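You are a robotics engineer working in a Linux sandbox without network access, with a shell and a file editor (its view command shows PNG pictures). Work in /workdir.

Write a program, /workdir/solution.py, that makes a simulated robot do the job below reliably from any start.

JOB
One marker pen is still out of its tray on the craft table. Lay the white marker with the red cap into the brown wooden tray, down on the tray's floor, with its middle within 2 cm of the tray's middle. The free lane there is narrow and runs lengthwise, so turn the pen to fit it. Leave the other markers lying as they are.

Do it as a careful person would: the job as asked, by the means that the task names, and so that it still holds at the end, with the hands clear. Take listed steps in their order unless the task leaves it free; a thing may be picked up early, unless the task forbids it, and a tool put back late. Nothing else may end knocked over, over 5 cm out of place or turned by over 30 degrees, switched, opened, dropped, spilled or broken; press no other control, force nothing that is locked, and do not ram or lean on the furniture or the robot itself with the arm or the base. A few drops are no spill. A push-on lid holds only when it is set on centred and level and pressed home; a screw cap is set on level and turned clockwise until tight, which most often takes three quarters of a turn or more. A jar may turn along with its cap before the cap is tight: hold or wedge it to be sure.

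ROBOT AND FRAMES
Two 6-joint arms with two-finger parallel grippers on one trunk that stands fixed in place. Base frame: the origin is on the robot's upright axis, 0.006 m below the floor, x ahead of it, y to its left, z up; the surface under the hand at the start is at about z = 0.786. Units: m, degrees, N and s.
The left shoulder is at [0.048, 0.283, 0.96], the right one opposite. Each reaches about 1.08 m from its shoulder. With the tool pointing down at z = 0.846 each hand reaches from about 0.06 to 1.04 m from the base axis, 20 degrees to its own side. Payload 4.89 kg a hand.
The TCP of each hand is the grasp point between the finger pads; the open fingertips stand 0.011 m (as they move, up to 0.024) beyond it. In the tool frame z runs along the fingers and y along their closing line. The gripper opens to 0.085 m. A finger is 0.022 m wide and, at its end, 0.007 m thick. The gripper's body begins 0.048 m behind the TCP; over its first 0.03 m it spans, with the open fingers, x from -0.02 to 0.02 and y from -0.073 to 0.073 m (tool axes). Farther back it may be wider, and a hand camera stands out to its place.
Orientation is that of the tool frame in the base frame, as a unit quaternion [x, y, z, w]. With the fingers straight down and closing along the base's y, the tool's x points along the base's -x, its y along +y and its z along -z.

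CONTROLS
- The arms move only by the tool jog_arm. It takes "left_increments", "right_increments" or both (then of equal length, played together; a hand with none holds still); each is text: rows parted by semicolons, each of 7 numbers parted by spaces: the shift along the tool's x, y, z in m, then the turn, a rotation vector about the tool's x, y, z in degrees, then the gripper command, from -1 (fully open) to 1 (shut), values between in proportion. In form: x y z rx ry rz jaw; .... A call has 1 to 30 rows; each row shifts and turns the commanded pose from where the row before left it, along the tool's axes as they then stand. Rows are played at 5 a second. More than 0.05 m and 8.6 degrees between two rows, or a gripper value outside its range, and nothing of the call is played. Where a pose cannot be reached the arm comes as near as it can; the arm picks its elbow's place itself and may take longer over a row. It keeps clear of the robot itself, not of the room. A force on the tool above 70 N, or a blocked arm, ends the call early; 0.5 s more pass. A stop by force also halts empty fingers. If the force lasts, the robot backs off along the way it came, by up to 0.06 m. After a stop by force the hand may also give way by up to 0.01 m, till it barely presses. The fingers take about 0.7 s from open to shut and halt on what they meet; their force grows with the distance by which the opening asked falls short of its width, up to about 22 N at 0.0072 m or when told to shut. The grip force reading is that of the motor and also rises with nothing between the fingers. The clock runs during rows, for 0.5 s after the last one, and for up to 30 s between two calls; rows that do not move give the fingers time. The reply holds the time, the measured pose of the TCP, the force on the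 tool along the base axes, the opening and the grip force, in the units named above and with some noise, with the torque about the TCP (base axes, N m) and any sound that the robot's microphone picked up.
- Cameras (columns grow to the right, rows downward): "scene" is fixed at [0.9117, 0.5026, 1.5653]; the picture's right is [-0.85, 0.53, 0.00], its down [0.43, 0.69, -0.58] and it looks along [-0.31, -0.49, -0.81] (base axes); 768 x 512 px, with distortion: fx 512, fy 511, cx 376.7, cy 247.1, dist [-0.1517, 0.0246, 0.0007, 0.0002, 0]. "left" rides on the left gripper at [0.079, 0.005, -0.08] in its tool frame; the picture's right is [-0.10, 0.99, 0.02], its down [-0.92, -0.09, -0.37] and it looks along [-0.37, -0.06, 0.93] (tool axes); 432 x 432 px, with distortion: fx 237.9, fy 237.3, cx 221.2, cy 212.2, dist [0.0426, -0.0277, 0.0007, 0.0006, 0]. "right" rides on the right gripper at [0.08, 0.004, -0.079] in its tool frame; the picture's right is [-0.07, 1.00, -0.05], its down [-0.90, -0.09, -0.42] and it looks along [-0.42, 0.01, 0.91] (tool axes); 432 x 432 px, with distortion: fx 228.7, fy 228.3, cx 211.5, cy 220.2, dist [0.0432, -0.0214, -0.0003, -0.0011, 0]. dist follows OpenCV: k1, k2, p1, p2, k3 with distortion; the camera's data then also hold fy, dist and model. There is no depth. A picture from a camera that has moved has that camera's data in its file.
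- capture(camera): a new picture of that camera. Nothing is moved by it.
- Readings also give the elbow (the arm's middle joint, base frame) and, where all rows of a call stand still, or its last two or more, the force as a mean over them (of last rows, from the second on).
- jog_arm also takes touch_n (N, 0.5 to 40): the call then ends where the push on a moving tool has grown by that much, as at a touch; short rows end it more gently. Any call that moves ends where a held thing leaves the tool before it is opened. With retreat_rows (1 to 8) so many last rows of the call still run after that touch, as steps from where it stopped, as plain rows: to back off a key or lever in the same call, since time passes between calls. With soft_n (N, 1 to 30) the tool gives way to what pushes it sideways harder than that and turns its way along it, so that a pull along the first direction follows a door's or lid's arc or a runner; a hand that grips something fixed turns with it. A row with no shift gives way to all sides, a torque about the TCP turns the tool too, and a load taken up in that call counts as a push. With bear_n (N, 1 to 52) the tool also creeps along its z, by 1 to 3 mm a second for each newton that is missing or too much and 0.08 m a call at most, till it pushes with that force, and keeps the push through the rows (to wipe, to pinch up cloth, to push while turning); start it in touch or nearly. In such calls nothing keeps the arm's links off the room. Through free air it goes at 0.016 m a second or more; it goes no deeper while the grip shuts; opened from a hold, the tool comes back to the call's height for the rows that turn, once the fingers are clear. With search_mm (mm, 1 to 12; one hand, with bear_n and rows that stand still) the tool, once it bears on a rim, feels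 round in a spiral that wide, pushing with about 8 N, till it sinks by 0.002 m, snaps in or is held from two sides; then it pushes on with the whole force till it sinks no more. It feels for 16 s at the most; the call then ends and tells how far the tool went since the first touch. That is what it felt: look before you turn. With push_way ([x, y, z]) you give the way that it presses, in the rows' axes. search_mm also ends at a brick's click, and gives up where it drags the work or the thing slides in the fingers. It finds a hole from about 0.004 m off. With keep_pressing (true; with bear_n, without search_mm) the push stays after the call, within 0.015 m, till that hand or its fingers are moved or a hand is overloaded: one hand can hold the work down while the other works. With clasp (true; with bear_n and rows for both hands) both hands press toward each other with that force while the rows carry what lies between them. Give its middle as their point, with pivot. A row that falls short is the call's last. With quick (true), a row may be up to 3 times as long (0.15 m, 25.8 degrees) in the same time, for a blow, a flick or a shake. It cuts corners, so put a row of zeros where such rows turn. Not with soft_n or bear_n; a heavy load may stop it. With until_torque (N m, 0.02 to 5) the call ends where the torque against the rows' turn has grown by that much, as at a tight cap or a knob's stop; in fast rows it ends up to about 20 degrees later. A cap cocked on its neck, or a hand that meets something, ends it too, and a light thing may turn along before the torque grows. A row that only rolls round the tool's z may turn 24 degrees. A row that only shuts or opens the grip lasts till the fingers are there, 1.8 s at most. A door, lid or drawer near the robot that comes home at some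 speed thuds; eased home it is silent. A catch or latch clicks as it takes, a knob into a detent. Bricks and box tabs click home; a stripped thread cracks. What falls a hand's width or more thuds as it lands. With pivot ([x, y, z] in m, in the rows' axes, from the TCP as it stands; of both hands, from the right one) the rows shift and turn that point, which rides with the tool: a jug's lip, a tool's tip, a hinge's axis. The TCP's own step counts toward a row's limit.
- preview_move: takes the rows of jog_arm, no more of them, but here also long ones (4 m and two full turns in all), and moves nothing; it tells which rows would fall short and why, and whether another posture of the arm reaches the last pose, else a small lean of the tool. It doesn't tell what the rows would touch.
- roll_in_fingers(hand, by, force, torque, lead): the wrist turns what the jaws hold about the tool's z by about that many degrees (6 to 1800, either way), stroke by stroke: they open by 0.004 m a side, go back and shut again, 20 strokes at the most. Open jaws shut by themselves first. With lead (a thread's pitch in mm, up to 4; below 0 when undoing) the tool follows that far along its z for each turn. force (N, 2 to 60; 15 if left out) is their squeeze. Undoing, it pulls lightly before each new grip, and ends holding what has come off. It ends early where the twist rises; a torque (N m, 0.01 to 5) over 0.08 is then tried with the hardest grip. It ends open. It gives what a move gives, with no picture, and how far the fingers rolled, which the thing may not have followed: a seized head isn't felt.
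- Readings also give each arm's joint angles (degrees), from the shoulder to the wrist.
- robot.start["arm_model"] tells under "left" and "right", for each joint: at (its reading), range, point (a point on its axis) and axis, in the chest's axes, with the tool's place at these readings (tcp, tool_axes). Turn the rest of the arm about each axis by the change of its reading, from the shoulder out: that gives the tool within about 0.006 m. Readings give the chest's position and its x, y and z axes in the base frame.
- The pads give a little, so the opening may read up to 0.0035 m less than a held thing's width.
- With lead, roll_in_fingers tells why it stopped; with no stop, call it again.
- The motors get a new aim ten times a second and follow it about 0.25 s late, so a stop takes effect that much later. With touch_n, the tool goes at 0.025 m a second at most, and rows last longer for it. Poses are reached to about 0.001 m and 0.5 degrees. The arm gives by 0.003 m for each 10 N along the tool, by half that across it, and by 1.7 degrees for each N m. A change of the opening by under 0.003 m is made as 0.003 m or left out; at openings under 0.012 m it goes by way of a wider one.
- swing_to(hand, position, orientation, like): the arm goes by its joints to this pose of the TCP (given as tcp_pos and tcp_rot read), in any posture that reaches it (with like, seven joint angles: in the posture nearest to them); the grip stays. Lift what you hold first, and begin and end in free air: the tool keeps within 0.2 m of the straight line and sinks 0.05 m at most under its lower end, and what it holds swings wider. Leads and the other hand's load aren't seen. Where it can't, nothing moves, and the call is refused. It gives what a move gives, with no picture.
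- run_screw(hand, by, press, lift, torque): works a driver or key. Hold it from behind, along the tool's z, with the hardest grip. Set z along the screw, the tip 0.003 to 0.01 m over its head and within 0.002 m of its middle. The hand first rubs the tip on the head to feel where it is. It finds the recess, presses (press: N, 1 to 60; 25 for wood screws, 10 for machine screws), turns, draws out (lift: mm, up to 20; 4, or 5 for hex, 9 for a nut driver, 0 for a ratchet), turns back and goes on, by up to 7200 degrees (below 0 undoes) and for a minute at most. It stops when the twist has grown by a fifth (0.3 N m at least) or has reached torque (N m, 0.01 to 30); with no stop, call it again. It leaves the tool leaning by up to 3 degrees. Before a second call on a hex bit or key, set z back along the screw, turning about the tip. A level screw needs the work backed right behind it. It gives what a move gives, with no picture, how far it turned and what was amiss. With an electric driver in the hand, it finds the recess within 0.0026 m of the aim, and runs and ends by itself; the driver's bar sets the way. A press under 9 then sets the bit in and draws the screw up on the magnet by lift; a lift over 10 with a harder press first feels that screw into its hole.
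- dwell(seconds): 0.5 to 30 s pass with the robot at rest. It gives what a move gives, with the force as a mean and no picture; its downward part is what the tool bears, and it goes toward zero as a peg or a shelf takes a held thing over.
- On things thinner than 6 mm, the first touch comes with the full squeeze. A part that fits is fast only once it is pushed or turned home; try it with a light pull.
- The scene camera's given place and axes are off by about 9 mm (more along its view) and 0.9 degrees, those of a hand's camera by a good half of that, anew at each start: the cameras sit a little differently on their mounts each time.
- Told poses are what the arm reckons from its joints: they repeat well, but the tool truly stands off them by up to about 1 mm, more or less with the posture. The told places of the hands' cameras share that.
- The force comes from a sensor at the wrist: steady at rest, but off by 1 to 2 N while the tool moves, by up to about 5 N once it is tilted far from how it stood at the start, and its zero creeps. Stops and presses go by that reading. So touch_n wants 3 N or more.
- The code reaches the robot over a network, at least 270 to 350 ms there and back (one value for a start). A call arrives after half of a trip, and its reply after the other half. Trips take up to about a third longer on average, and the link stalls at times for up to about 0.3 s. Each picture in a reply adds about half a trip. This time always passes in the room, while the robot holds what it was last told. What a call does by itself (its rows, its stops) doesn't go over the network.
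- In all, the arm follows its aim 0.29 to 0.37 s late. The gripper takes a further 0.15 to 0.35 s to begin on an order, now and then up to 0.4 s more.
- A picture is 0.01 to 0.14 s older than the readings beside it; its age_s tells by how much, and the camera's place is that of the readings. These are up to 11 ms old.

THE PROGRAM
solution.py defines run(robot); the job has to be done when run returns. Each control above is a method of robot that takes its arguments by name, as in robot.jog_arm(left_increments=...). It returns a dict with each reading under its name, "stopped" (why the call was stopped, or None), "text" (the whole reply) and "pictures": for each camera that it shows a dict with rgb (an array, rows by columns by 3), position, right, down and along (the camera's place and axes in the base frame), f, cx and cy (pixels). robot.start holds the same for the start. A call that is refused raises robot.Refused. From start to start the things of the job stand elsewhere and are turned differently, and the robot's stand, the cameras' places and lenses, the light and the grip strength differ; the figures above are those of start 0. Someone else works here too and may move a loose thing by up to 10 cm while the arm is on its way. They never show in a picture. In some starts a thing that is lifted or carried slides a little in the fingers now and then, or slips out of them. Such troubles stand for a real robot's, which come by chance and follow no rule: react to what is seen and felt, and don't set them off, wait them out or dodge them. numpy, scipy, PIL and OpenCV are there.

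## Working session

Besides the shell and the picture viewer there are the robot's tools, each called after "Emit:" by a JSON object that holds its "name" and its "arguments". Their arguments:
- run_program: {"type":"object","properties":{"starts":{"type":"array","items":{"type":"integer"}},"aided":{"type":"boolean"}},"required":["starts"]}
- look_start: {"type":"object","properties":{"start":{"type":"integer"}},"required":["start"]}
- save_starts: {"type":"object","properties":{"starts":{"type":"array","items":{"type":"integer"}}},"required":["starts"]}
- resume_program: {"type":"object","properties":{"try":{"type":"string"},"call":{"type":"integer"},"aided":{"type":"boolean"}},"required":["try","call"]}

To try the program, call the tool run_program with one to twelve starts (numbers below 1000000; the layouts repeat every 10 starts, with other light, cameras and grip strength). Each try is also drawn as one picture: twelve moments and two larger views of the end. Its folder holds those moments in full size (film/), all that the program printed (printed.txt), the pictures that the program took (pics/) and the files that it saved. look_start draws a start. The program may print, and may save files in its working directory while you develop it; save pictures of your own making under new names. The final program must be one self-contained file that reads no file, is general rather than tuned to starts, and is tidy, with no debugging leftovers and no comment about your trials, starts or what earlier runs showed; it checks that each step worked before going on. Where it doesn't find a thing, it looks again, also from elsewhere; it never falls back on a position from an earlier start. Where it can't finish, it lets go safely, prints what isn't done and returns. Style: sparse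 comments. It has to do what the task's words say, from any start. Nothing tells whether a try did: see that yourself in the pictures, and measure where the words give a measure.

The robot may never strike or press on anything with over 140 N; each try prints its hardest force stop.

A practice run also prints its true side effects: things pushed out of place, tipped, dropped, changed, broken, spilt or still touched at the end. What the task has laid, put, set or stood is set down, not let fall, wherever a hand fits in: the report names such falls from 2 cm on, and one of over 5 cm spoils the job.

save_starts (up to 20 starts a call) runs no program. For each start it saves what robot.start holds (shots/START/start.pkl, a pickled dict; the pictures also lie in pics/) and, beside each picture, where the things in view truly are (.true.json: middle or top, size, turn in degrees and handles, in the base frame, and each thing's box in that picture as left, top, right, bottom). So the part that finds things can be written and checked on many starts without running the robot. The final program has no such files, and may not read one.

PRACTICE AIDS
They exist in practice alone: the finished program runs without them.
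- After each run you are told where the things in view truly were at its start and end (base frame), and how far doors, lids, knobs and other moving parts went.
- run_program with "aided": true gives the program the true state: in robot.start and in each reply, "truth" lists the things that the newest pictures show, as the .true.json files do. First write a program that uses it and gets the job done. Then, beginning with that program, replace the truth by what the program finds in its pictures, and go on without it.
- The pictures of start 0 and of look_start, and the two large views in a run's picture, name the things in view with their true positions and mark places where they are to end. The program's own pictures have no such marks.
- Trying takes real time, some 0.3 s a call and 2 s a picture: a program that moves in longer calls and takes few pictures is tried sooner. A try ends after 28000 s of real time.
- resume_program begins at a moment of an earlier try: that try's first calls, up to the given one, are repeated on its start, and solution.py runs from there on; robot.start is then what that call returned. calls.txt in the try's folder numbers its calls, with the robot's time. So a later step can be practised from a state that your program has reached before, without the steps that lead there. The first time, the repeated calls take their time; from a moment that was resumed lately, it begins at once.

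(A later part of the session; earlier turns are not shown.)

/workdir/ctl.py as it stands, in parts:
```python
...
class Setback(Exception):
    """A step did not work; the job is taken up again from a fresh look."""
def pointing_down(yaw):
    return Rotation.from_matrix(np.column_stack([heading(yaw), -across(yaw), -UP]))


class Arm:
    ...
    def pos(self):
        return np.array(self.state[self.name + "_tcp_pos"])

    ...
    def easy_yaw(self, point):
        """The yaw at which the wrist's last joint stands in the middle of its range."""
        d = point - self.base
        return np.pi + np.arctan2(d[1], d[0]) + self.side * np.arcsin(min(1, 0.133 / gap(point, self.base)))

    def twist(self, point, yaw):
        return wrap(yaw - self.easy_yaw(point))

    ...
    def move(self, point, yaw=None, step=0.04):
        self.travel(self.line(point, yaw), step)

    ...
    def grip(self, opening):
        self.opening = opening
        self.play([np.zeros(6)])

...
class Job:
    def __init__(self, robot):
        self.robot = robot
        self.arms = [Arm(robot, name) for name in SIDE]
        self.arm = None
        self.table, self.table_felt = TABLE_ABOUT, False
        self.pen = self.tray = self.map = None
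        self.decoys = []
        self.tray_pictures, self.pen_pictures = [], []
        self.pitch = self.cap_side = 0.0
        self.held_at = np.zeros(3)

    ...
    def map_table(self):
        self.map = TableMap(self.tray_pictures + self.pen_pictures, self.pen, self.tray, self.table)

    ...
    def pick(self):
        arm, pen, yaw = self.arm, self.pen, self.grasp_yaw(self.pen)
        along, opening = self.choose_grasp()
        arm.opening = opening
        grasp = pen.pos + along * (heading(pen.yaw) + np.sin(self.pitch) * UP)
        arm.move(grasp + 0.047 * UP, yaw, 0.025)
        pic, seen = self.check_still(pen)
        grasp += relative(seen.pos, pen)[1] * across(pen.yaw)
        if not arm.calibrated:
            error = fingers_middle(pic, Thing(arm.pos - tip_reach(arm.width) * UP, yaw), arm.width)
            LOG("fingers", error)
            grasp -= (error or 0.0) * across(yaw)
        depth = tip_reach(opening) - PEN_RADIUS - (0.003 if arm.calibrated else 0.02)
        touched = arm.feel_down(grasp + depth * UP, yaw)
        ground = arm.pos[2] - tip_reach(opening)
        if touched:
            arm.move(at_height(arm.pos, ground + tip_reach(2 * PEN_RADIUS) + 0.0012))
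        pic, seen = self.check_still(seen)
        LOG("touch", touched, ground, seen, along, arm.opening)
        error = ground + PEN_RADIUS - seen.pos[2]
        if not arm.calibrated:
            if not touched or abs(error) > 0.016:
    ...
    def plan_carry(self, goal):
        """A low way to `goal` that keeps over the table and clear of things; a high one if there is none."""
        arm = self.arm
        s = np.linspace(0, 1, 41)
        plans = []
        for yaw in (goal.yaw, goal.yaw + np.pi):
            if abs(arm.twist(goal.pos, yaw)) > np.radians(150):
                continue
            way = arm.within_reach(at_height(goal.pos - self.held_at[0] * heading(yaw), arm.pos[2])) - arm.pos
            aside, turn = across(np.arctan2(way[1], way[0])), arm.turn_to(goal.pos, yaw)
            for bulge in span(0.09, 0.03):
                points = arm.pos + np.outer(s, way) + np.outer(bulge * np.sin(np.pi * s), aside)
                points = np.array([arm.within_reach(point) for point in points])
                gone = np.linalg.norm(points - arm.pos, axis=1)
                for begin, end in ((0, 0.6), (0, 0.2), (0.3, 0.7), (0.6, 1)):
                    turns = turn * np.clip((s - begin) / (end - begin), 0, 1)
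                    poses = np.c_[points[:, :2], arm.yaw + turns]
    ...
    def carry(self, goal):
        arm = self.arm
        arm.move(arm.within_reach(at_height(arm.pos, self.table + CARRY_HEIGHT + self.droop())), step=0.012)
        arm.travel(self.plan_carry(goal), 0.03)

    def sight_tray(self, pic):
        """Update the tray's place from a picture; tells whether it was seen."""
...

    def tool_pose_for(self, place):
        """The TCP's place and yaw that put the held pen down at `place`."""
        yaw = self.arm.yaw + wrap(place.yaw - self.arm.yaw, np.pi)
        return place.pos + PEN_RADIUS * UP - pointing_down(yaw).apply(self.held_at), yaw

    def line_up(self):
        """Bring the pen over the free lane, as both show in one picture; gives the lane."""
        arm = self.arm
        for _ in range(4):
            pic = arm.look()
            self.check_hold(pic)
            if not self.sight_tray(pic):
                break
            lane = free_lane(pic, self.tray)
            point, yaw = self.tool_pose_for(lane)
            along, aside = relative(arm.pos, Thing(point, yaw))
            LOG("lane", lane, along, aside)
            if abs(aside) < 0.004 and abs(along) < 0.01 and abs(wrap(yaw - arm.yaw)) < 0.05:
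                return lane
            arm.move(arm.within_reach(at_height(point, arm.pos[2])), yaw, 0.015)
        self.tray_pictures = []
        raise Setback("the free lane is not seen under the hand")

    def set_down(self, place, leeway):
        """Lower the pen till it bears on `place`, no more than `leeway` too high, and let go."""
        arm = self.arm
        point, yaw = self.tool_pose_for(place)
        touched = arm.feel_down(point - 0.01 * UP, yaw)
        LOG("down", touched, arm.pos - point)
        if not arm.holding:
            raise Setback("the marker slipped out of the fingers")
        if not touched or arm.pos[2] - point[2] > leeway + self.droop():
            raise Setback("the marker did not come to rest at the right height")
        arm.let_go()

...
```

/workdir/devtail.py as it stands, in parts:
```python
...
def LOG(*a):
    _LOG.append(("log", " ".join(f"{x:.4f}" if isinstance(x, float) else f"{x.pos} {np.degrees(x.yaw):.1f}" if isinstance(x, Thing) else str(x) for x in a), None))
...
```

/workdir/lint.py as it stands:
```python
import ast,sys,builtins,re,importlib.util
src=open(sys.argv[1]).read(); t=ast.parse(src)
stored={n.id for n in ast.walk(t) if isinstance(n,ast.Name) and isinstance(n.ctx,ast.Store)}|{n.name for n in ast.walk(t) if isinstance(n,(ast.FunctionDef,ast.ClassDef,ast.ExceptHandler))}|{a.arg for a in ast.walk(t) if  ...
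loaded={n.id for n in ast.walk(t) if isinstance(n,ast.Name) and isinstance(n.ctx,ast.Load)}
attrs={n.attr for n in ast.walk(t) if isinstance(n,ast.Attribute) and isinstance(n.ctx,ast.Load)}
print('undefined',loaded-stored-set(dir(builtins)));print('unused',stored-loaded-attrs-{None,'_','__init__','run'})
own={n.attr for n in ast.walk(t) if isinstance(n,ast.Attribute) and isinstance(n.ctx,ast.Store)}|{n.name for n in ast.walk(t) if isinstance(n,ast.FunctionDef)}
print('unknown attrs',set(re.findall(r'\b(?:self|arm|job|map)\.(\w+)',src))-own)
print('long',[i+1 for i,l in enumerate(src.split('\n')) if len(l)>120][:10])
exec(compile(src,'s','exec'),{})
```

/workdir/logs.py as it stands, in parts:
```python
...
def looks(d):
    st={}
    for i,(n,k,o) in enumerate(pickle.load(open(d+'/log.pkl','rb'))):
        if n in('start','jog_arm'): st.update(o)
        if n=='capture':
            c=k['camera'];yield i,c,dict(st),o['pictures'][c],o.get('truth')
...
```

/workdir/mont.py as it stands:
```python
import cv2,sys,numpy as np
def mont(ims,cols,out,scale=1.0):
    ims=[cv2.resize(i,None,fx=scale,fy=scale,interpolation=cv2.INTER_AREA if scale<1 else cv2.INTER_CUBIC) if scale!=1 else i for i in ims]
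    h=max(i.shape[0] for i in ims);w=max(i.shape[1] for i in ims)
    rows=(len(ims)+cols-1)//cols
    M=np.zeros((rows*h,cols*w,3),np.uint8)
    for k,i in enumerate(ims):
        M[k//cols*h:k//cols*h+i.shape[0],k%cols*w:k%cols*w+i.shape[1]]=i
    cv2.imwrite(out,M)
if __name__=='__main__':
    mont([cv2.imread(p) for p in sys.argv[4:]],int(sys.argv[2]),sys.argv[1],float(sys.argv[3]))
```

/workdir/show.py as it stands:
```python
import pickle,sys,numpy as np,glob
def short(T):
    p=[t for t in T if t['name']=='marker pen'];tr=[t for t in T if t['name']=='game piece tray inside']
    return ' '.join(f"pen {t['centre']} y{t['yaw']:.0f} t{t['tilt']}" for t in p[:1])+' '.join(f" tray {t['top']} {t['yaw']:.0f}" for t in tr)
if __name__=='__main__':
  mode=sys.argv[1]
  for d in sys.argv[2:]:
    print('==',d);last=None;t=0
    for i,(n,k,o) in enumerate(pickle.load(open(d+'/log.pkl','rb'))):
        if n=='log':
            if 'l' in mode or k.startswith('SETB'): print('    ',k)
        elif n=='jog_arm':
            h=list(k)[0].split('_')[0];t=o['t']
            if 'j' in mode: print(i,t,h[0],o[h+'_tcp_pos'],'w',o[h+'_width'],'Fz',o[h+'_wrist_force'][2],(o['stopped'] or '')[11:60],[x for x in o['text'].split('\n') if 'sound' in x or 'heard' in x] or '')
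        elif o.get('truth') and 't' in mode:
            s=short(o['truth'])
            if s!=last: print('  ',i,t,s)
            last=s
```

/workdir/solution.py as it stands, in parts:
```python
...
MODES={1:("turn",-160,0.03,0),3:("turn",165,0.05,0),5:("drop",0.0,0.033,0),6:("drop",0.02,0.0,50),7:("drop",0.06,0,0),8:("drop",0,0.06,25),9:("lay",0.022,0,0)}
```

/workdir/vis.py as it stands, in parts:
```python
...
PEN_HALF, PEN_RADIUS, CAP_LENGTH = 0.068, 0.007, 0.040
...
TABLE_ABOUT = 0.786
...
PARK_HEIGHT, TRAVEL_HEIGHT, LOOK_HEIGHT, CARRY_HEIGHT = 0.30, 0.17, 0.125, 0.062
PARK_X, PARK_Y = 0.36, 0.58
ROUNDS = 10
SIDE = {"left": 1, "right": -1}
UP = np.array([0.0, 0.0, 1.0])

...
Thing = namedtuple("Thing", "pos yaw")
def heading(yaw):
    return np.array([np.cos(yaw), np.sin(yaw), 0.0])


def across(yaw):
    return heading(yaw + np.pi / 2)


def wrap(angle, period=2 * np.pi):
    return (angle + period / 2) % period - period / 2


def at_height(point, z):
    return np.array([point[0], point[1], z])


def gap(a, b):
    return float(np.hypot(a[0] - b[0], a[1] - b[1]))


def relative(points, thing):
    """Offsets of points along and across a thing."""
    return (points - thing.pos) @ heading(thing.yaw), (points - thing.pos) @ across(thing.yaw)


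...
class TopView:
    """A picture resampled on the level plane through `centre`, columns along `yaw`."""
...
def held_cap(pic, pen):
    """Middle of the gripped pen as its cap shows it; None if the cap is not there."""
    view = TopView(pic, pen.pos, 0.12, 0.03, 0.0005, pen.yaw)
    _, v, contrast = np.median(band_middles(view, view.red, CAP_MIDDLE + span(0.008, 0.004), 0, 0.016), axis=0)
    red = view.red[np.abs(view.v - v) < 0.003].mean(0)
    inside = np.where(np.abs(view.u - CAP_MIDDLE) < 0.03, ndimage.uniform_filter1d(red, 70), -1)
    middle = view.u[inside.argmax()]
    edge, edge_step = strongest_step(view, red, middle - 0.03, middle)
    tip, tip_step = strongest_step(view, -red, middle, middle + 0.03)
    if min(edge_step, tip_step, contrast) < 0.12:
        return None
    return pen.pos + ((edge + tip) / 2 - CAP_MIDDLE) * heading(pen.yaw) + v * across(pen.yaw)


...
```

Emit:
{"name": "run_program", "arguments": {"starts": [21,23,25,26,27,28,29], "aided": true}}

```text
start 21: the program ran to its end; ended at 115 s after 62 calls; force stops 0; side effects: none; picture: runs/009_start21/film.png
truly, at the start (base frame, m): marker pen middle [0.312, -0.092, 0.78], turned 148.0 degrees; game piece tray inside top [0.355, 0.065, 0.777], turned 98.0 degrees; marker pen middle [0.35, 0.098, 0.784], turned 8.0 degrees; marker pen middle [0.359, 0.032, 0.784], turned 8.0 degrees; label maker power switch middle [0.576, -0.285, 0.815], slid to 0.0 (shut 0.0, open 0.014); label maker q key middle [0.533, -0.305, 0.812], slid to -0.0 (shut 0.0, open 0.003); label maker w key middle [0.542, -0.32, 0.812], slid to -0.0 (shut 0.0, open 0.003); label maker e key middle [0.552, -0.335, 0.812], slid to -0.0 (shut 0.0, open 0.003); label maker a key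 middle [0.52, -0.324, 0.812], slid to -0.0 (shut 0.0, open 0.003); label maker r key middle [0.562, -0.351, 0.812], slid to -0.0 (shut 0.0, open 0.003); label maker s key middle [0.53, -0.339, 0.812], slid to -0.0 (shut 0.0, open 0.003); label maker t key middle [0.572, -0.366, 0.812], slid to -0.0 (shut 0.0, open 0.003); label maker d key middle [0.539, -0.354, 0.812], slid to -0.0 (shut 0.0, open 0.003); label maker z key middle [0.507, -0.343, 0.812], slid to -0.0 (shut 0.0, open 0.003); paint dauber middle [0.525, -0.141, 0.816], turned 37.0 degrees; label maker f key middle [0.549, -0.369, 0.812], slid to -0.0 (shut 0.0, open 0.003)
truly, at the end (base frame, m): marker pen middle [0.348, 0.062, 0.784], turned 7.0 degrees; game piece tray inside top [0.355, 0.065, 0.777], turned 98.0 degrees; marker pen middle [0.35, 0.098, 0.784], turned 8.0 degrees; marker pen middle [0.36, 0.031, 0.784], turned 8.0 degrees; game piece tray middle [0.355, 0.065, 0.783], turned 98.0 degrees; dish of pink paint middle [0.537, -0.018, 0.786], turned 93.0 degrees; ticket in a laminating pouch middle [0.523, 0.186, 0.774], turned -174.0 degrees; paint dauber middle [0.525, -0.141, 0.816], turned 37.0 degrees; badge blank with its print middle [0.547, 0.324, 0.776], turned 115.0 degrees; badge blank with its print middle [0.537, 0.483, 0.776], turned 174.0 degrees; badge blank with its print middle [0.559, 0.41, 0.776], turned 145.0 degrees; label maker q key middle [0.533, -0.305, 0.812], slid to -0.0 (shut 0.0, open 0.003); label maker power switch middle [0.576, -0.285, 0.815], slid to 0.0 (shut 0.0, open 0.014); label maker a key middle [0.52, -0.324, 0.812], slid to -0.0 (shut 0.0, open 0.003); badge press ram middle [0.741, 0.492, 0.898], slid to -0.0 (shut 0.0, open 0.064);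 label maker w key middle [0.542, -0.32, 0.812], slid to -0.0 (shut 0.0, open 0.003)
truly, parts that move: label maker power switch slides from 0 (shut) to 14 (open) mm: 0 at the start, 0 to 0 on the way, 0 at the end; label maker q key slides from 0 (shut) to 3 (open) mm: -0 at the start, -0 to -0 on the way, -0 at the end; label maker w key slides from 0 (shut) to 3 (open) mm: -0 at the start, -0 to -0 on the way, -0 at the end; label maker e key slides from 0 (shut) to 3 (open) mm: -0 at the start, -0 to -0 on the way, -0 at the end; label maker a key slides from 0 (shut) to 3 (open) mm: -0 at the start, -0 to -0 on the way, -0 at the end; label maker r key slides from 0 (shut) to 3 (open) mm: -0 at the start, -0 to -0 on the way, -0 at the end; label maker s key slides from 0 (shut) to 3 (open) mm: -0 at the start, -0 to -0 on the way, -0 at the end; label maker t key slides from 0 (shut) to 3 (open) mm: -0 at the start, -0 to -0 on the way, -0 at the end
Done: the red marker lies in the tray's free lane.

start 23: the program ran to its end; ended at 99 s after 50 calls; force stops 0; side effects: none; picture: runs/009_start23/film.png
truly, at the start (base frame, m): marker pen middle [0.365, -0.153, 0.784], turned 140.0 degrees; game piece tray inside top [0.469, 0.16, 0.781], turned 134.0 degrees; marker pen middle [0.446, 0.184, 0.788], turned 44.0 degrees; marker pen middle [0.492, 0.136, 0.788], turned 44.0 degrees; badge blank with its print middle [0.687, 0.26, 0.779], turned 114.0 degrees; paint dauber middle [0.629, -0.212, 0.819], turned 121.0 degrees; badge blank with its print middle [0.708, 0.336, 0.779], turned 142.0 degrees; label maker z key middle [0.601, -0.382, 0.816], slid to -0.0 (shut 0.0, open 0.003); badge blank with its print middle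 [0.7, 0.409, 0.779], turned 164.0 degrees; label maker a key middle [0.623, -0.375, 0.816], slid to -0.0 (shut 0.0, open 0.003); label maker q key middle [0.644, -0.369, 0.816], slid to -0.0 (shut 0.0, open 0.003); label maker x key middle [0.599, -0.4, 0.816], slid to -0.0 (shut 0.0, open 0.003); label maker clear button middle [0.573, -0.412, 0.816], slid to -0.0 (shut 0.0, open 0.003); ticket in a laminating pouch middle [0.656, 0.122, 0.777], turned 174.0 degrees; label maker s key middle [0.621, -0.393, 0.816], slid to -0.0 (shut 0.0, open 0.003); label maker w key middle [0.642, -0.386, 0.816], slid to -0.0 (shut 0.0, open 0.003)
truly, at the end (base frame, m): marker pen middle [0.478, 0.169, 0.788], turned -136.0 degrees; game piece tray inside top [0.469, 0.16, 0.781], turned 134.0 degrees; marker pen middle [0.446, 0.184, 0.788], turned 44.0 degrees; marker pen middle [0.492, 0.136, 0.788], turned 44.0 degrees; game piece tray middle [0.469, 0.16, 0.787], turned 134.0 degrees; ticket in a laminating pouch middle [0.656, 0.122, 0.777], turned 174.0 degrees; badge blank with its print middle [0.687, 0.26, 0.779], turned 114.0 degrees; dish of pink paint middle [0.59, -0.06, 0.789], turned 138.0 degrees; badge blank with its print middle [0.708, 0.336, 0.779], turned 142.0 degrees; badge blank with its print middle [0.7, 0.409, 0.779], turned 164.0 degrees; label maker print button middle [0.564, -0.491, 0.816], slid to -0.0 (shut 0.0, open 0.003); yarn ball middle [0.549, -0.701, 0.812], turned 19.0 degrees; label maker m key middle [0.589, -0.489, 0.816], slid to -0.0 (shut 0.0, open 0.003); label maker l key middle [0.607, -0.518, 0.816], slid to -0.0 (shut 0.0, open 0.003); label maker n key middle [0.591, -0.471, 0.816], slid to -0.0 (shut 0.0, open 0.003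); label maker k key middle [0.609, -0.5, 0.816], slid to -0.0 (shut 0.0, open 0.003)
truly, parts that move: label maker z key slides from 0 (shut) to 3 (open) mm: -0 at the start, -0 to -0 on the way, -0 at the end; label maker a key slides from 0 (shut) to 3 (open) mm: -0 at the start, -0 to -0 on the way, -0 at the end; label maker q key slides from 0 (shut) to 3 (open) mm: -0 at the start, -0 to -0 on the way, -0 at the end; label maker x key slides from 0 (shut) to 3 (open) mm: -0 at the start, -0 to -0 on the way, -0 at the end; label maker clear button slides from 0 (shut) to 3 (open) mm: -0 at the start, -0 to -0 on the way, -0 at the end; label maker s key slides from 0 (shut) to 3 (open) mm: -0 at the start, -0 to -0 on the way, -0 at the end; label maker w key slides from 0 (shut) to 3 (open) mm: -0 at the start, -0 to -0 on the way, -0 at the end; badge press ram slides from 0 (shut) to 64 (open) mm: -0 at the start, -0 to -0 on the way, -0 at the end
Done: the red marker lies in the tray's free lane.

start 25: the program ran to its end; ended at 107 s after 60 calls; force stops 0; side effects: none; picture: runs/009_start25/film.png
truly, at the start (base frame, m): marker pen middle [0.345, -0.216, 0.794], turned 142.0 degrees; game piece tray inside top [0.41, 0.236, 0.791], turned -81.0 degrees; marker pen middle [0.415, 0.203, 0.798], turned -171.0 degrees; marker pen middle [0.404, 0.268, 0.798], turned -171.0 degrees; paint dauber middle [0.581, -0.218, 0.83], turned 85.0 degrees; badge press ram middle [0.856, 0.342, 0.911], slid to -0.0 (shut 0.0, open 0.064); label maker q key middle [0.623, -0.421, 0.826], slid to -0.0 (shut 0.0, open 0.003); badge blank with its print middle [0.665, 0.356, 0.79], turned 165.0 degrees; label maker a key middle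 [0.602, -0.429, 0.826], slid to -0.0 (shut 0.0, open 0.003); dish of pink paint middle [0.6, -0.109, 0.8], turned 85.0 degrees; heat press heat dial middle [0.75, 0.506, 0.841], turned to 0.0 degrees (shut 0.0, open 120.0); badge blank with its print middle [0.646, 0.286, 0.79], turned 144.0 degrees; label maker power switch middle [0.67, -0.431, 0.829], slid to 0.0 (shut 0.0, open 0.014); label maker z key middle [0.58, -0.436, 0.826], slid to -0.0 (shut 0.0, open 0.003); label maker w key middle [0.622, -0.439, 0.826], slid to -0.0 (shut 0.0, open 0.003); label maker s key middle [0.6, -0.446, 0.826], slid to -0.0 (shut 0.0, open 0.003)
truly, at the end (base frame, m): marker pen middle [0.41, 0.229, 0.799], turned -174.0 degrees; game piece tray inside top [0.41, 0.236, 0.791], turned -81.0 degrees; marker pen middle [0.415, 0.203, 0.798], turned -171.0 degrees; marker pen middle [0.404, 0.268, 0.798], turned -171.0 degrees; game piece tray middle [0.41, 0.236, 0.797], turned -81.0 degrees; badge blank with its print middle [0.637, 0.211, 0.79], turned 108.0 degrees; plywood door sign middle [0.451, 0.456, 0.793], turned -128.0 degrees; badge blank with its print middle [0.646, 0.286, 0.79], turned 144.0 degrees; ticket in a laminating pouch middle [0.604, 0.062, 0.788], turned -174.0 degrees; badge blank with its print middle [0.665, 0.356, 0.79], turned 165.0 degrees; label maker print button middle [0.547, -0.547, 0.826], slid to -0.0 (shut 0.0, open 0.003); label maker m key middle [0.572, -0.543, 0.826], slid to -0.0 (shut 0.0, open 0.003); coaster with a transfer middle [0.624, 0.46, 0.789], turned -92.0 degrees; label maker n key middle [0.573, -0.526, 0.826], slid to -0.0 (shut 0.0, open 0.003); label maker clear button middle [0.553, -0.467, 0.826], slid to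 -0.0 (shut 0.0, open 0.003); label maker b key middle [0.574, -0.508, 0.826], slid to -0.0 (shut 0.0, open 0.003)
truly, parts that move: badge press ram slides from 0 (shut) to 64 (open) mm: -0 at the start, -0 to -0 on the way, -0 at the end; label maker q key slides from 0 (shut) to 3 (open) mm: -0 at the start, -0 to -0 on the way, -0 at the end; label maker a key slides from 0 (shut) to 3 (open) mm: -0 at the start, -0 to -0 on the way, -0 at the end; heat press heat dial turns from 0 (shut) to 120 (open) degrees: 0 at the start, 0 to 0 on the way, 0 at the end; label maker power switch slides from 0 (shut) to 14 (open) mm: 0 at the start, 0 to 0 on the way, 0 at the end; label maker z key slides from 0 (shut) to 3 (open) mm: -0 at the start, -0 to -0 on the way, -0 at the end; label maker w key slides from 0 (shut) to 3 (open) mm: -0 at the start, -0 to -0 on the way, -0 at the end; label maker s key slides from 0 (shut) to 3 (open) mm: -0 at the start, -0 to -0 on the way, -0 at the end
Done: the red marker lies in the tray's free lane.

start 26: the program ran to its end; ended at 219 s after 129 calls; force stops 0; side effects: none; picture: runs/009_start26/film.png
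truly, at the start (base frame, m): marker pen middle [0.398, -0.261, 0.795], turned 141.0 degrees; game piece tray inside top [0.339, -0.076, 0.792], turned 131.0 degrees; marker pen middle [0.317, -0.05, 0.799], turned 41.0 degrees; marker pen middle [0.36, -0.1, 0.799], turned 41.0 degrees; yarn ball middle [0.496, -0.558, 0.823], turned 75.0 degrees; label maker print button middle [0.496, -0.409, 0.827], slid to -0.0 (shut 0.0, open 0.003); label maker l key middle [0.538, -0.435, 0.827], slid to -0.0 (shut 0.0, open 0.003); label maker m key middle [0.52, -0.406, 0.827], slid to -0.0 (shut 0.0, open 0.003); label maker p key middle [0.558, -0.447, 0.827], slid to -0.0 (shut 0.0, open 0.003); label maker k key middle [0.54, -0.417, 0.827], slid to -0.0 (shut 0.0, open 0.003); label maker n key middle [0.522, -0.388, 0.827], slid to -0.0 (shut 0.0, open 0.003); label maker o key middle [0.56, -0.429, 0.827], slid to -0.0 (shut 0.0, open 0.003); label maker j key middle [0.542, -0.4, 0.827], slid to -0.0 (shut 0.0, open 0.003); paint dauber middle [0.493, -0.103, 0.831], turned 120.0 degrees; label maker i key middle [0.562, -0.411, 0.827], slid to -0.0 (shut 0.0, open 0.003); label maker b key middle [0.524, -0.37, 0.827], slid to -0.0 (shut 0.0, open 0.003)
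truly, at the end (base frame, m): marker pen middle [0.349, -0.059, 0.814], turned 90.0 degrees; game piece tray inside top [0.339, -0.076, 0.792], turned 131.0 degrees; marker pen middle [0.317, -0.05, 0.799], turned 41.0 degrees; marker pen middle [0.361, -0.101, 0.799], turned 40.0 degrees; game piece tray middle [0.339, -0.076, 0.798], turned 131.0 degrees; paint dauber middle [0.493, -0.103, 0.831], turned 120.0 degrees; dish of pink paint middle [0.51, 0.078, 0.801], turned 72.0 degrees; plywood door sign middle [0.337, 0.647, 0.794], turned -90.0 degrees; label maker z key middle [0.532, -0.299, 0.827], slid to -0.0 (shut 0.0, open 0.003); label maker a key middle [0.553, -0.292, 0.827], slid to -0.0 (shut 0.0, open 0.003); label maker clear button middle [0.504, -0.329, 0.827], slid to -0.0 (shut 0.0, open 0.003); label maker x key middle [0.53, -0.317, 0.827], slid to -0.0 (shut 0.0, open 0.003); label maker q key middle [0.575, -0.285, 0.827], slid to -0.0 (shut 0.0, open 0.003); label maker s key middle [0.551, -0.31, 0.827], slid to -0.0 (shut 0.0, open 0.003); coaster with a transfer middle [0.497, 0.606, 0.79], turned -88.0 degrees; label maker c key middle [0.528, -0.335, 0.827], slid to -0.0 (shut 0.0, open 0.003)
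truly, parts that move: label maker print button slides from 0 (shut) to 3 (open) mm: -0 at the start, -0 to -0 on the way, -0 at the end; label maker l key slides from 0 (shut) to 3 (open) mm: -0 at the start, -0 to -0 on the way, -0 at the end; label maker m key slides from 0 (shut) to 3 (open) mm: -0 at the start, -0 to -0 on the way, -0 at the end; label maker p key slides from 0 (shut) to 3 (open) mm: -0 at the start, -0 to -0 on the way, -0 at the end; label maker k key slides from 0 (shut) to 3 (open) mm: -0 at the start, -0 to -0 on the way, -0 at the end; label maker n key slides from 0 (shut) to 3 (open) mm: -0 at the start, -0 to -0 on the way, -0 at the end; label maker o key slides from 0 (shut) to 3 (open) mm: -0 at the start, -0 to -0 on the way, -0 at the end; label maker j key slides from 0 (shut) to 3 (open) mm: -0 at the start, -0 to -0 on the way, -0 at the end
Setback: the fingers did not meet the table beside the marker.
Setback: the fingers did not meet the table beside the marker.
Setback: the fingers did not meet the table beside the marker.
Setback: the fingers did not meet the table beside the marker.
Setback: the fingers did not meet the table beside the marker.
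Setback: the fingers did not meet the table beside the marker.
Setback: the fingers did not meet the table beside the marker.
Setback: the fingers did not meet the table beside the marker.
Setback: the fingers did not meet the table beside the marker.
Setback: the fingers did not meet the table beside the marker.
Not done: the red marker was not seen lying in the middle of the tray.

start 27: the program ran to its end; ended at 91 s after 48 calls; force stops 0; side effects: none; picture: runs/009_start27/film.png
truly, at the start (base frame, m): marker pen middle [0.381, -0.309, 0.797], turned 145.0 degrees; game piece tray inside top [0.358, 0.016, 0.794], turned 101.0 degrees; marker pen middle [0.352, 0.049, 0.801], turned 11.0 degrees; marker pen middle [0.365, -0.016, 0.801], turned 11.0 degrees; label maker p key middle [0.56, -0.436, 0.828], slid to -0.0 (shut 0.0, open 0.003); label maker l key middle [0.539, -0.428, 0.828], slid to -0.0 (shut 0.0, open 0.003); label maker o key middle [0.559, -0.418, 0.828], slid to -0.0 (shut 0.0, open 0.003); label maker k key middle [0.538, -0.41, 0.828], slid to -0.0 (shut 0.0, open 0.003); label maker i key middle [0.558, -0.4, 0.828], slid to -0.0 (shut 0.0, open 0.003); label maker j key middle [0.536, -0.392, 0.828], slid to -0.0 (shut 0.0, open 0.003); label maker m key middle [0.516, -0.403, 0.828], slid to -0.0 (shut 0.0, open 0.003); label maker u key middle [0.557, -0.382, 0.828], slid to -0.0 (shut 0.0, open 0.003); label maker print button middle [0.492, -0.409, 0.828], slid to -0.0 (shut 0.0, open 0.003); label maker n key middle [0.515, -0.385, 0.828], slid to -0.0 (shut 0.0, open 0.003); label maker h key middle [0.535, -0.374, 0.828], slid to -0.0 (shut 0.0, open 0.003); label maker y key middle [0.556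, -0.364, 0.828], slid to -0.0 (shut 0.0, open 0.003)
truly, at the end (base frame, m): marker pen middle [0.362, 0.016, 0.801], turned -169.0 degrees; game piece tray inside top [0.358, 0.016, 0.794], turned 101.0 degrees; marker pen middle [0.352, 0.048, 0.801], turned 11.0 degrees; marker pen middle [0.365, -0.017, 0.801], turned 11.0 degrees; game piece tray middle [0.358, 0.016, 0.8], turned 101.0 degrees; paint dauber middle [0.524, -0.118, 0.832], turned 56.0 degrees; dish of pink paint middle [0.549, 0.097, 0.802], turned 73.0 degrees; yarn ball middle [0.425, -0.59, 0.825], turned 56.0 degrees; ticket in a laminating pouch middle [0.486, 0.223, 0.79], turned 165.0 degrees; knitting mill yarn guide middle [0.617, -0.716, 0.972], slid to 0.0 (shut 0.0, open 0.014); rubber stamp middle [0.472, -0.717, 0.826], turned -92.0 degrees; gift card middle [0.312, -0.711, 0.79], turned -95.0 degrees; label maker print button middle [0.492, -0.409, 0.828], slid to -0.0 (shut 0.0, open 0.003); label maker l key middle [0.539, -0.428, 0.828], slid to -0.0 (shut 0.0, open 0.003); label maker m key middle [0.516, -0.403, 0.828], slid to -0.0 (shut 0.0, open 0.003); label maker z key middle [0.509, -0.295, 0.828], slid to -0.0 (shut 0.0, open 0.003)
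truly, parts that move: label maker p key slides from 0 (shut) to 3 (open) mm: -0 at the start, -0 to -0 on the way, -0 at the end; label maker l key slides from 0 (shut) to 3 (open) mm: -0 at the start, -0 to -0 on the way, -0 at the end; label maker o key slides from 0 (shut) to 3 (open) mm: -0 at the start, -0 to -0 on the way, -0 at the end; label maker k key slides from 0 (shut) to 3 (open) mm: -0 at the start, -0 to -0 on the way, -0 at the end; label maker i key slides from 0 (shut) to 3 (open) mm: -0 at the start, -0 to -0 on the way, -0 at the end; label maker j key slides from 0 (shut) to 3 (open) mm: -0 at the start, -0 to -0 on the way, -0 at the end; label maker m key slides from 0 (shut) to 3 (open) mm: -0 at the start, -0 to -0 on the way, -0 at the end; label maker u key slides from 0 (shut) to 3 (open) mm: -0 at the start, -0 to -0 on the way, -0 at the end
Done: the red marker lies in the tray's free lane.

start 28: the program ran to its end; ended at 128 s after 70 calls; force stops 0; side effects: none; picture: runs/009_start28/film.png
truly, at the start (base frame, m): marker pen middle [0.567, -0.178, 0.781], turned 156.0 degrees; game piece tray inside top [0.586, 0.178, 0.778], turned -177.0 degrees; marker pen middle [0.553, 0.176, 0.785], turned 93.0 degrees; marker pen middle [0.618, 0.18, 0.785], turned 93.0 degrees; label maker clear button middle [0.743, -0.296, 0.812], slid to -0.0 (shut 0.0, open 0.003); label maker print button middle [0.752, -0.376, 0.812], slid to -0.0 (shut 0.0, open 0.003); label maker c key middle [0.767, -0.297, 0.812], slid to -0.0 (shut 0.0, open 0.003); label maker x key middle [0.765, -0.279, 0.812], slid to -0.0 (shut 0.0, open 0.003); label maker v key middle [0.769, -0.315, 0.812], slid to -0.0 (shut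 0.0, open 0.003); label maker z key middle [0.763, -0.261, 0.812], slid to -0.0 (shut 0.0, open 0.003); label maker b key middle [0.771, -0.333, 0.812], slid to -0.0 (shut 0.0, open 0.003); label maker n key middle [0.773, -0.35, 0.812], slid to -0.0 (shut 0.0, open 0.003); label maker m key middle [0.775, -0.368, 0.812], slid to -0.0 (shut 0.0, open 0.003); label maker d key middle [0.787, -0.286, 0.812], slid to -0.0 (shut 0.0, open 0.003); label maker f key middle [0.789, -0.303, 0.812], slid to -0.0 (shut 0.0, open 0.003); label maker s key middle [0.785, -0.268, 0.812], slid to -0.0 (shut 0.0, open 0.003)
truly, at the end (base frame, m): marker pen middle [0.585, 0.184, 0.785], turned 93.0 degrees; game piece tray inside top [0.586, 0.178, 0.778], turned -177.0 degrees; marker pen middle [0.553, 0.176, 0.785], turned 93.0 degrees; marker pen middle [0.618, 0.18, 0.785], turned 93.0 degrees; game piece tray middle [0.586, 0.178, 0.784], turned -177.0 degrees; ticket in a laminating pouch middle [0.706, 0.243, 0.774], turned -174.0 degrees; dish of pink paint middle [0.731, 0.003, 0.786], turned 146.0 degrees; badge blank with its print middle [0.712, 0.381, 0.776], turned 118.0 degrees; paint dauber middle [0.696, -0.083, 0.816], turned 147.0 degrees; badge blank with its print middle [0.685, 0.461, 0.776], turned 147.0 degrees; badge blank with its print middle [0.685, 0.535, 0.776], turned -179.0 degrees; laminator mode dial middle [0.975, 0.177, 0.867], turned to 0.0 degrees (shut 0.0, open 120.0); laminator middle [0.968, 0.282, 0.816], turned -84.0 degrees; laminator outlet roller middle [0.986, 0.284, 0.812], slid to -0.0 (shut 0.0, open 0.003); gift card middle [0.627, -0.722, 0.774], turned -86.0 degrees
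truly, parts that move: label maker clear button slides from 0 (shut) to 3 (open) mm: -0 at the start, -0 to -0 on the way, -0 at the end; label maker print button slides from 0 (shut) to 3 (open) mm: -0 at the start, -0 to -0 on the way, -0 at the end; label maker c key slides from 0 (shut) to 3 (open) mm: -0 at the start, -0 to -0 on the way, -0 at the end; label maker x key slides from 0 (shut) to 3 (open) mm: -0 at the start, -0 to -0 on the way, -0 at the end; label maker v key slides from 0 (shut) to 3 (open) mm: -0 at the start, -0 to -0 on the way, -0 at the end; label maker z key slides from 0 (shut) to 3 (open) mm: -0 at the start, -0 to -0 on the way, -0 at the end; label maker b key slides from 0 (shut) to 3 (open) mm: -0 at the start, -0 to -0 on the way, -0 at the end; label maker n key slides from 0 (shut) to 3 (open) mm: -0 at the start, -0 to -0 on the way, -0 at the end
Setback: the free lane is not seen under the hand.
Done: the red marker lies in the tray's free lane.

start 29: the program ran to its end; ended at 85 s after 43 calls; force stops 0; side effects: none; picture: runs/009_start29/film.png
truly, at the start (base frame, m): marker pen middle [0.331, -0.181, 0.789], turned 138.0 degrees; game piece tray inside top [0.46, 0.205, 0.786], turned 176.0 degrees; marker pen middle [0.427, 0.207, 0.793], turned 86.0 degrees; marker pen middle [0.493, 0.203, 0.793], turned 86.0 degrees; badge blank with its print middle [0.637, 0.232, 0.784], turned 112.0 degrees; badge blank with its print middle [0.648, 0.309, 0.784], turned 145.0 degrees; game piece tray middle [0.46, 0.205, 0.792], turned 176.0 degrees; paint dauber middle [0.586, -0.197, 0.824], turned 87.0 degrees; ticket in a laminating pouch middle [0.616, 0.092, 0.782], turned 177.0 degrees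; badge blank with its print middle [0.647, 0.381, 0.784], turned 168.0 degrees; dish of pink paint middle [0.554, -0.051, 0.794], turned 145.0 degrees; badge press ram middle [0.846, 0.37, 0.906], slid to -0.0 (shut 0.0, open 0.064); photo printer power switch middle [0.873, -0.175, 0.874], slid to 0.0 (shut 0.0, open 0.014); label maker q key middle [0.634, -0.399, 0.82], slid to -0.0 (shut 0.0, open 0.003); label maker a key middle [0.612, -0.407, 0.82], slid to -0.0 (shut 0.0, open 0.003); label maker power switch middle [0.68, -0.407, 0.824], slid to 0.0 (shut 0.0, open 0.014)
truly, at the end (base frame, m): marker pen middle [0.452, 0.217, 0.793], turned 86.0 degrees; game piece tray inside top [0.46, 0.205, 0.786], turned 176.0 degrees; marker pen middle [0.421, 0.208, 0.793], turned 89.0 degrees; marker pen middle [0.493, 0.203, 0.793], turned 86.0 degrees; game piece tray middle [0.46, 0.205, 0.792], turned 176.0 degrees; badge blank with its print middle [0.637, 0.232, 0.784], turned 112.0 degrees; ticket in a laminating pouch middle [0.616, 0.092, 0.782], turned 177.0 degrees; badge blank with its print middle [0.648, 0.309, 0.784], turned 145.0 degrees; dish of pink paint middle [0.554, -0.051, 0.794], turned 145.0 degrees; label maker print button middle [0.561, -0.526, 0.82], slid to -0.0 (shut 0.0, open 0.003); label maker m key middle [0.585, -0.522, 0.82], slid to -0.0 (shut 0.0, open 0.003); label maker n key middle [0.586, -0.504, 0.82], slid to -0.0 (shut 0.0, open 0.003); label maker clear button middle [0.565, -0.446, 0.82], slid to -0.0 (shut 0.0, open 0.003); label maker b key middle [0.587, -0.486, 0.82], slid to -0.0 (shut 0.0, open 0.003); label maker l key middle [0.605, -0.55, 0.82], slid to -0.0 (shut 0.0, open 0.003); label maker k key middle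 [0.606, -0.532, 0.82], slid to -0.0 (shut 0.0, open 0.003)
truly, parts that move: badge press ram slides from 0 (shut) to 64 (open) mm: -0 at the start, -0 to -0 on the way, -0 at the end; photo printer power switch slides from 0 (shut) to 14 (open) mm: 0 at the start, 0 to 0 on the way, 0 at the end; label maker q key slides from 0 (shut) to 3 (open) mm: -0 at the start, -0 to -0 on the way, -0 at the end; label maker a key slides from 0 (shut) to 3 (open) mm: -0 at the start, -0 to -0 on the way, -0 at the end; label maker power switch slides from 0 (shut) to 14 (open) mm: 0 at the start, 0 to 0 on the way, 0 at the end; label maker print button slides from 0 (shut) to 3 (open) mm: -0 at the start, -0 to -0 on the way, -0 at the end; label maker m key slides from 0 (shut) to 3 (open) mm: -0 at the start, -0 to -0 on the way, -0 at the end; label maker n key slides from 0 (shut) to 3 (open) mm: -0 at the start, -0 to -0 on the way, -0 at the end
Done: the red marker lies in the tray's free lane.
```

```bash
cd /workdir && for s in 21 23 25 28 29; do echo == $s; python show.py lt runs/009_start$s | sed -n '/SCRAMBLED/,$p' | sed 's/ tray \[.*//; s/  */ /g' | grep -v "^ survey\|fingers" ; done; echo; python show.py lt runs/009_start26 | sed -n '/SCRAMBLED/,$p' | head -8 | sed 's/  */ /g'
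```

```text
== 21
 -------- SCRAMBLED ('turn', -160, 0.03, 0)
 31 46.1 pen [0.334, -0.092, 0.78] y52 t0
 44 71.1 pen [0.334, -0.092, 0.78] y52 t0
 measure [ 0.3295 -0.0957 0.7885] 51.5 -0.0353 0.0009
 54 82.9 pen [0.334, -0.092, 0.78] y52 t0
 touch True 0.7736 [ 0.3293 -0.0935 0.7863] 51.8 0.0000 0.0420
 61 92.3 pen [0.335, -0.093, 0.781] y52 t0
 hold -0.0072 0.0040
 tray 0.6602 [0.3484 0.063 0.7776] 8.0
 carry 0.0534 -43.9514
 67 98.0 pen [0.347, 0.063, 0.82] y8 t1
 hold -0.0069 -0.0010
 tray 0.8410 [0.3494 0.063 0.7776] 8.0
 lane [0.3494 0.0629 0.7776] 7.6 0.0009 -0.0004
 down True [ 0.0008 -0.0005 0.0001]
 78 112.2 pen [0.348, 0.062, 0.784] y7 t0
 measure [0.3421 0.0591 0.7863] 7.2 -0.0108 0.0007
 tray 0.6601 [0.3484 0.062 0.7776] 8.0
== 23
 -------- SCRAMBLED ('turn', 165, 0.05, 0)
 30 47.1 pen [0.407, -0.147, 0.784] y-62 t0
 measure [ 0.4045 -0.1427 0.7907] -62.3 -0.0073 0.0007
 touch True 0.7774 [ 0.407 -0.1438 0.7895] -62.4 0.0000 0.0420
 hold -0.0090 0.0015
 tray 0.7163 [0.4614 0.1579 0.7814] 44.5
 carry 0.0789 -72.9833
 53 79.2 pen [0.462, 0.161, 0.82] y-135 t0
 hold -0.0100 -0.0005
 tray 0.5589 [0.4694 0.1619 0.7814] 42.5
 lane [0.47 0.1613 0.7814] 43.7 -0.0106 0.0052
 58 81.3 pen [0.473, 0.164, 0.82] y-136 t0
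 hold -0.0097 -0.0005
 tray 0.5748 [0.4744 0.1659 0.7814] 43.5
 lane [0.4747 0.1656 0.7814] 44.1 -0.0065 -0.0000
 down True [ 0.0011 -0.0002 0.0003]
 69 95.5 pen [0.478, 0.169, 0.788] y-136 t0
 measure [0.4808 0.1732 0.7892] -135.8 0.0026 0.0001
 tray 0.6900 [0.4724 0.1659 0.7814] 44.0
== 25
 -------- SCRAMBLED ('drop', 0.0, 0.033, 0)
 53 68.2 pen [0.41, 0.229, 0.799] y-174 t90
 66 91.4 pen [0.41, 0.229, 0.799] y-174 t90
 measure [0.4053 0.2314 0.8037] -174.6 0.0152 0.0003
 tray 0.7382 [0.4087 0.2392 0.79 ] 189.5
== 28
 -------- SCRAMBLED ('drop', 0, 0.06, 25)
 27 36.7 pen [0.496, 0.169, 0.781] y85 t0
 measure [0.5001 0.1695 0.7821] 84.1 0.0354 0.0009
 tray 0.4279 [0.586 0.1811 0.79 ] 93.0
 touch True 0.7741 [0.5022 0.1686 0.7785] 84.5 -0.0240 0.0240
 47 63.5 pen [0.496, 0.169, 0.781] y84 t0
 hold 0.0229 0.0055
 tray 0.8435 [0.583 0.1781 0.7781] 93.0
 carry 0.0443 9.1619
 53 68.0 pen [0.583, 0.178, 0.818] y93 t2
 hold 0.0229 0.0005
 tray 0.0000 [0.584 0.1851 0.7781] 93.5
 tray 0.0000 [0.584 0.1851 0.7781] 93.5
 SETBACK the free lane is not seen under the hand
 aside [ 0.5822 -0.0114 0.7741] 84.5 0.1971
 carry 0.0430 -8.7337
 down True [0.0005 0.0004 0.0029]
 69 88.0 pen [0.582, -0.011, 0.781] y85 t0
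 measure [ 0.5813 -0.0104 0.7801] 84.7 -0.0026 0.0009
 touch True 0.7742 [ 0.5824 -0.0126 0.7803] 84.7 0.0000 0.0420
 hold -0.0022 -0.0000
 tray 0.8027 [0.584 0.1754 0.7781] 93.0
 carry 0.0420 8.1908
 89 111.3 pen [0.584, 0.177, 0.817] y93 t0
 hold -0.0014 -0.0000
 tray 0.7591 [0.584 0.1824 0.7781] 93.0
 lane [0.585 0.1824 0.7781] 92.8 -0.0066 0.0008
 down True [ 0.0008 0. -0.0007]
 100 125.1 pen [0.585, 0.184, 0.785] y93 t0
 measure [0.5839 0.184 0.785 ] 92.8 0.0031 0.0006
 tray 0.8801 [0.583 0.1804 0.7781] 92.5
== 29
 -------- SCRAMBLED ('lay', 0.022, 0, 0)
 31 44.4 pen [0.452, 0.217, 0.793] y86 t0
 44 68.4 pen [0.452, 0.217, 0.793] y86 t0
 measure [0.4466 0.2233 0.7965] 85.5 0.0254 0.0008
 tray 0.6742 [0.4532 0.2145 0.79 ] 85.0

 -------- SCRAMBLED ('drop', 0.02, 0.0, 50)
 36 46.1 pen [0.349, -0.059, 0.814] y90 t2 tray [0.339, -0.076, 0.792] 131
 survey [ 0.336 -0.0723 0.79 ] 42.5
 measure [ 0.3524 -0.0574 0.8171] 90.3 0.0322 0.0007
 tray 0.6331 [ 0.345 -0.0743 0.79 ] 41.0
 fingers None
 touch True 0.7917 [ 0.3529 -0.0571 0.8168] 90.2 -0.0120 0.0240
 SETBACK the fingers did not meet the table beside the marker
```

```bash
cd /workdir && cat logs.py && python - <<'E'
from logs import *
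from mont import mont
import cv2
ims=[]
for d,i0 in (('runs/009_start28',53),('runs/009_start23',58),('runs/009_start21',67)):
    for i,cam,state,pic,truth in looks(d):
        if i==i0:
            im=pic['rgb'][...,::-1].copy(); ims.append(im)
mont(ims,3,'view/a.png',1.0)
E
```

```text
import pickle,numpy as np
def looks(d):
    st={}
    for i,(n,k,o) in enumerate(pickle.load(open(d+'/log.pkl','rb'))):
        if n in('start','jog_arm'): st.update(o)
        if n=='capture':
            c=k['camera'];yield i,c,dict(st),o['pictures'][c],o.get('truth')
def bgr(v): return (np.exp(np.dstack([v.blue,v.light,v.red+v.light]))-25).clip(0,255).astype('u1')
```

View /workdir/view/a.png

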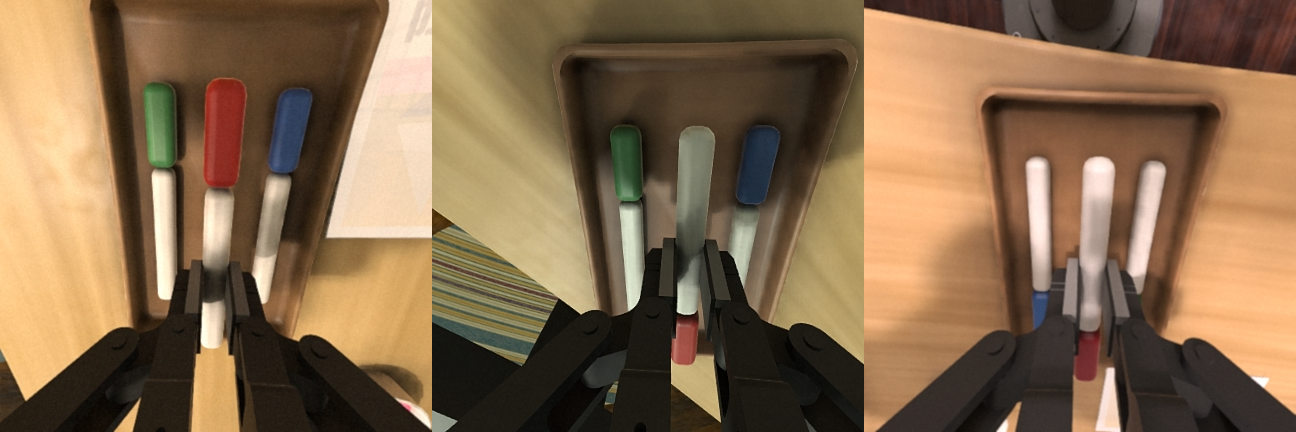

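```bash
cd /workdir && python - <<'E'
def edit(fn,pairs):
    c=open(fn).read()
    for a,b in pairs:
        assert c.count(a)==1,(c.count(a),a)
        c=c.replace(a,b)
    open(fn,'w').write(c)
edit('vis.py',[("    view = TopView(pic, pen.pos, 0.12, 0.03, 0.0005, pen.yaw)\n","    view = TopView(pic, pen.pos + 0.8 * PEN_RADIUS * UP, 0.12, 0.03, 0.0005, pen.yaw)\n"),
("PARK_X, PARK_Y = 0.36, 0.58\n","PARK_X, PARK_Y = 0.36, 0.58\n# From this far past the tray's middle, the hand's camera has the tray's end in view.\nLOOK_PAST = 0.006\n")])
edit('ctl.py',[
("        self.table, self.table_felt = TABLE_ABOUT, False\n","        self.table = TABLE_ABOUT\n"),
('''        if not arm.calibrated:
            if not touched or abs(error) > 0.016:
                raise Setback("the fingers did not meet the table beside the marker")
            if not self.table_felt:
                self.table, self.table_felt = ground, True
''','''        if not arm.calibrated and touched and abs(error) < 0.015:
            self.table = ground
'''),
("at_height(goal.pos - self.held_at[0] * heading(yaw), arm.pos[2])","at_height(goal.pos + LOOK_PAST * heading(yaw), arm.pos[2])"),
('''    def tool_pose_for(self, place):
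        """The TCP's place and yaw that put the held pen down at `place`."""
        yaw = self.arm.yaw + wrap(place.yaw - self.arm.yaw, np.pi)
        return place.pos + PEN_RADIUS * UP - pointing_down(yaw).apply(self.held_at), yaw

''',''),
('''            point, yaw = self.tool_pose_for(lane)
''','''            yaw = arm.yaw_along(lane)
            point = lane.pos + LOOK_PAST * heading(yaw)
'''),
('''        point, yaw = self.tool_pose_for(place)
''','''        yaw = arm.yaw_along(place)
        point = place.pos + PEN_RADIUS * UP - pointing_down(yaw).apply(self.held_at)
'''),
('''    def twist(self, point, yaw):
''','''    def yaw_along(self, thing):
        return self.yaw + wrap(thing.yaw - self.yaw, np.pi)

    def twist(self, point, yaw):
'''),
("abs(along) < 0.01 and abs(wrap(yaw - arm.yaw))","abs(along) < 0.012 and abs(wrap(yaw - arm.yaw))"),
])
E
cat > scramble.py <<'E'


# ---- practice harness: force the rare branches
_run2 = _run
def _run(robot):
    tr = [t for t in robot.start["truth"] if t["name"] == "game piece tray inside"][0]["top"]
    L = [(.901,.155),(.355,.065),(.736,-.375),(.469,.16),(.358,.158),(.41,.236),(.339,-.076),(.358,.016),(.586,.178),(.46,.205)]
    mode = MODES.get(int(np.argmin([gap(tr, p) for p in L])), ("none",))
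    place = Job.place
    def first_place(job):
        Job.place = place
        arm = job.arm; job.sight_tray(job.tray_pictures[0]); job.map_table()
        if mode[0] == "turn":
            arm.move(at_height(arm.pos, job.table + CARRY_HEIGHT), step=0.012)
            p = arm.pos + [mode[2], mode[3], 0]
            arm.move(p, arm.easy_yaw(p) + np.radians(mode[1]))
            job.set_down(Thing(at_height(arm.pos, job.table), arm.yaw), 0.03)
        else:
            _, u, v, a = mode
            off = lambda t: Thing(t.pos + u * heading(t.yaw) + v * across(t.yaw), t.yaw + np.radians(a))
            if mode[0] == "mislead":
                job.tray = off(job.tray); job.carry(job.tray); LOG("-------- SCRAMBLED", mode)
                return job.set_down(job.line_up(), 0.009)
            if mode[0] == "lane":
                job.carry(job.tray); job.set_down(off(job.line_up()), 0.03)
            else:
                if mode[0] == "lay" and relative(job.pen.pos, job.tray)[1] < 0: v = -v
                job.carry(off(job.tray))
                arm.grip(0.022) if mode[0] == "drop" else job.set_down(off(job.tray), 0.03)
        LOG("-------- SCRAMBLED", mode)
    if mode[0] == "relay":
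        Job.slack = lambda s, arm, p: mode[1] - gap(p, arm.base); LOG("-------- SCRAMBLED", mode)
    elif mode[0] == "blind":
        note = Job.note; LOG("-------- SCRAMBLED", mode)
        Job.note = lambda s, pic, *a: "clear" in pic and note(s, pic, *a)
    elif mode[0] != "none": Job.place = first_place
    _run2(robot)
E
(cat vis.py ctl.py devtail.py scramble.py; echo 'MODES={2:("blind",),3:("turn",165,0.05,0),4:("mislead",0.05,0.08,15),5:("lane",0.022,0,0),6:("drop",0.02,0.0,50),7:("lane",0.05,0,0),8:("lay",0,0.1,80),9:("relay",0.6)}') > solution.py; python lint.py solution.py
```

```text
undefined set()
unused {'__getattr__'}
unknown attrs {'png'}
long [888, 916, 947]
```

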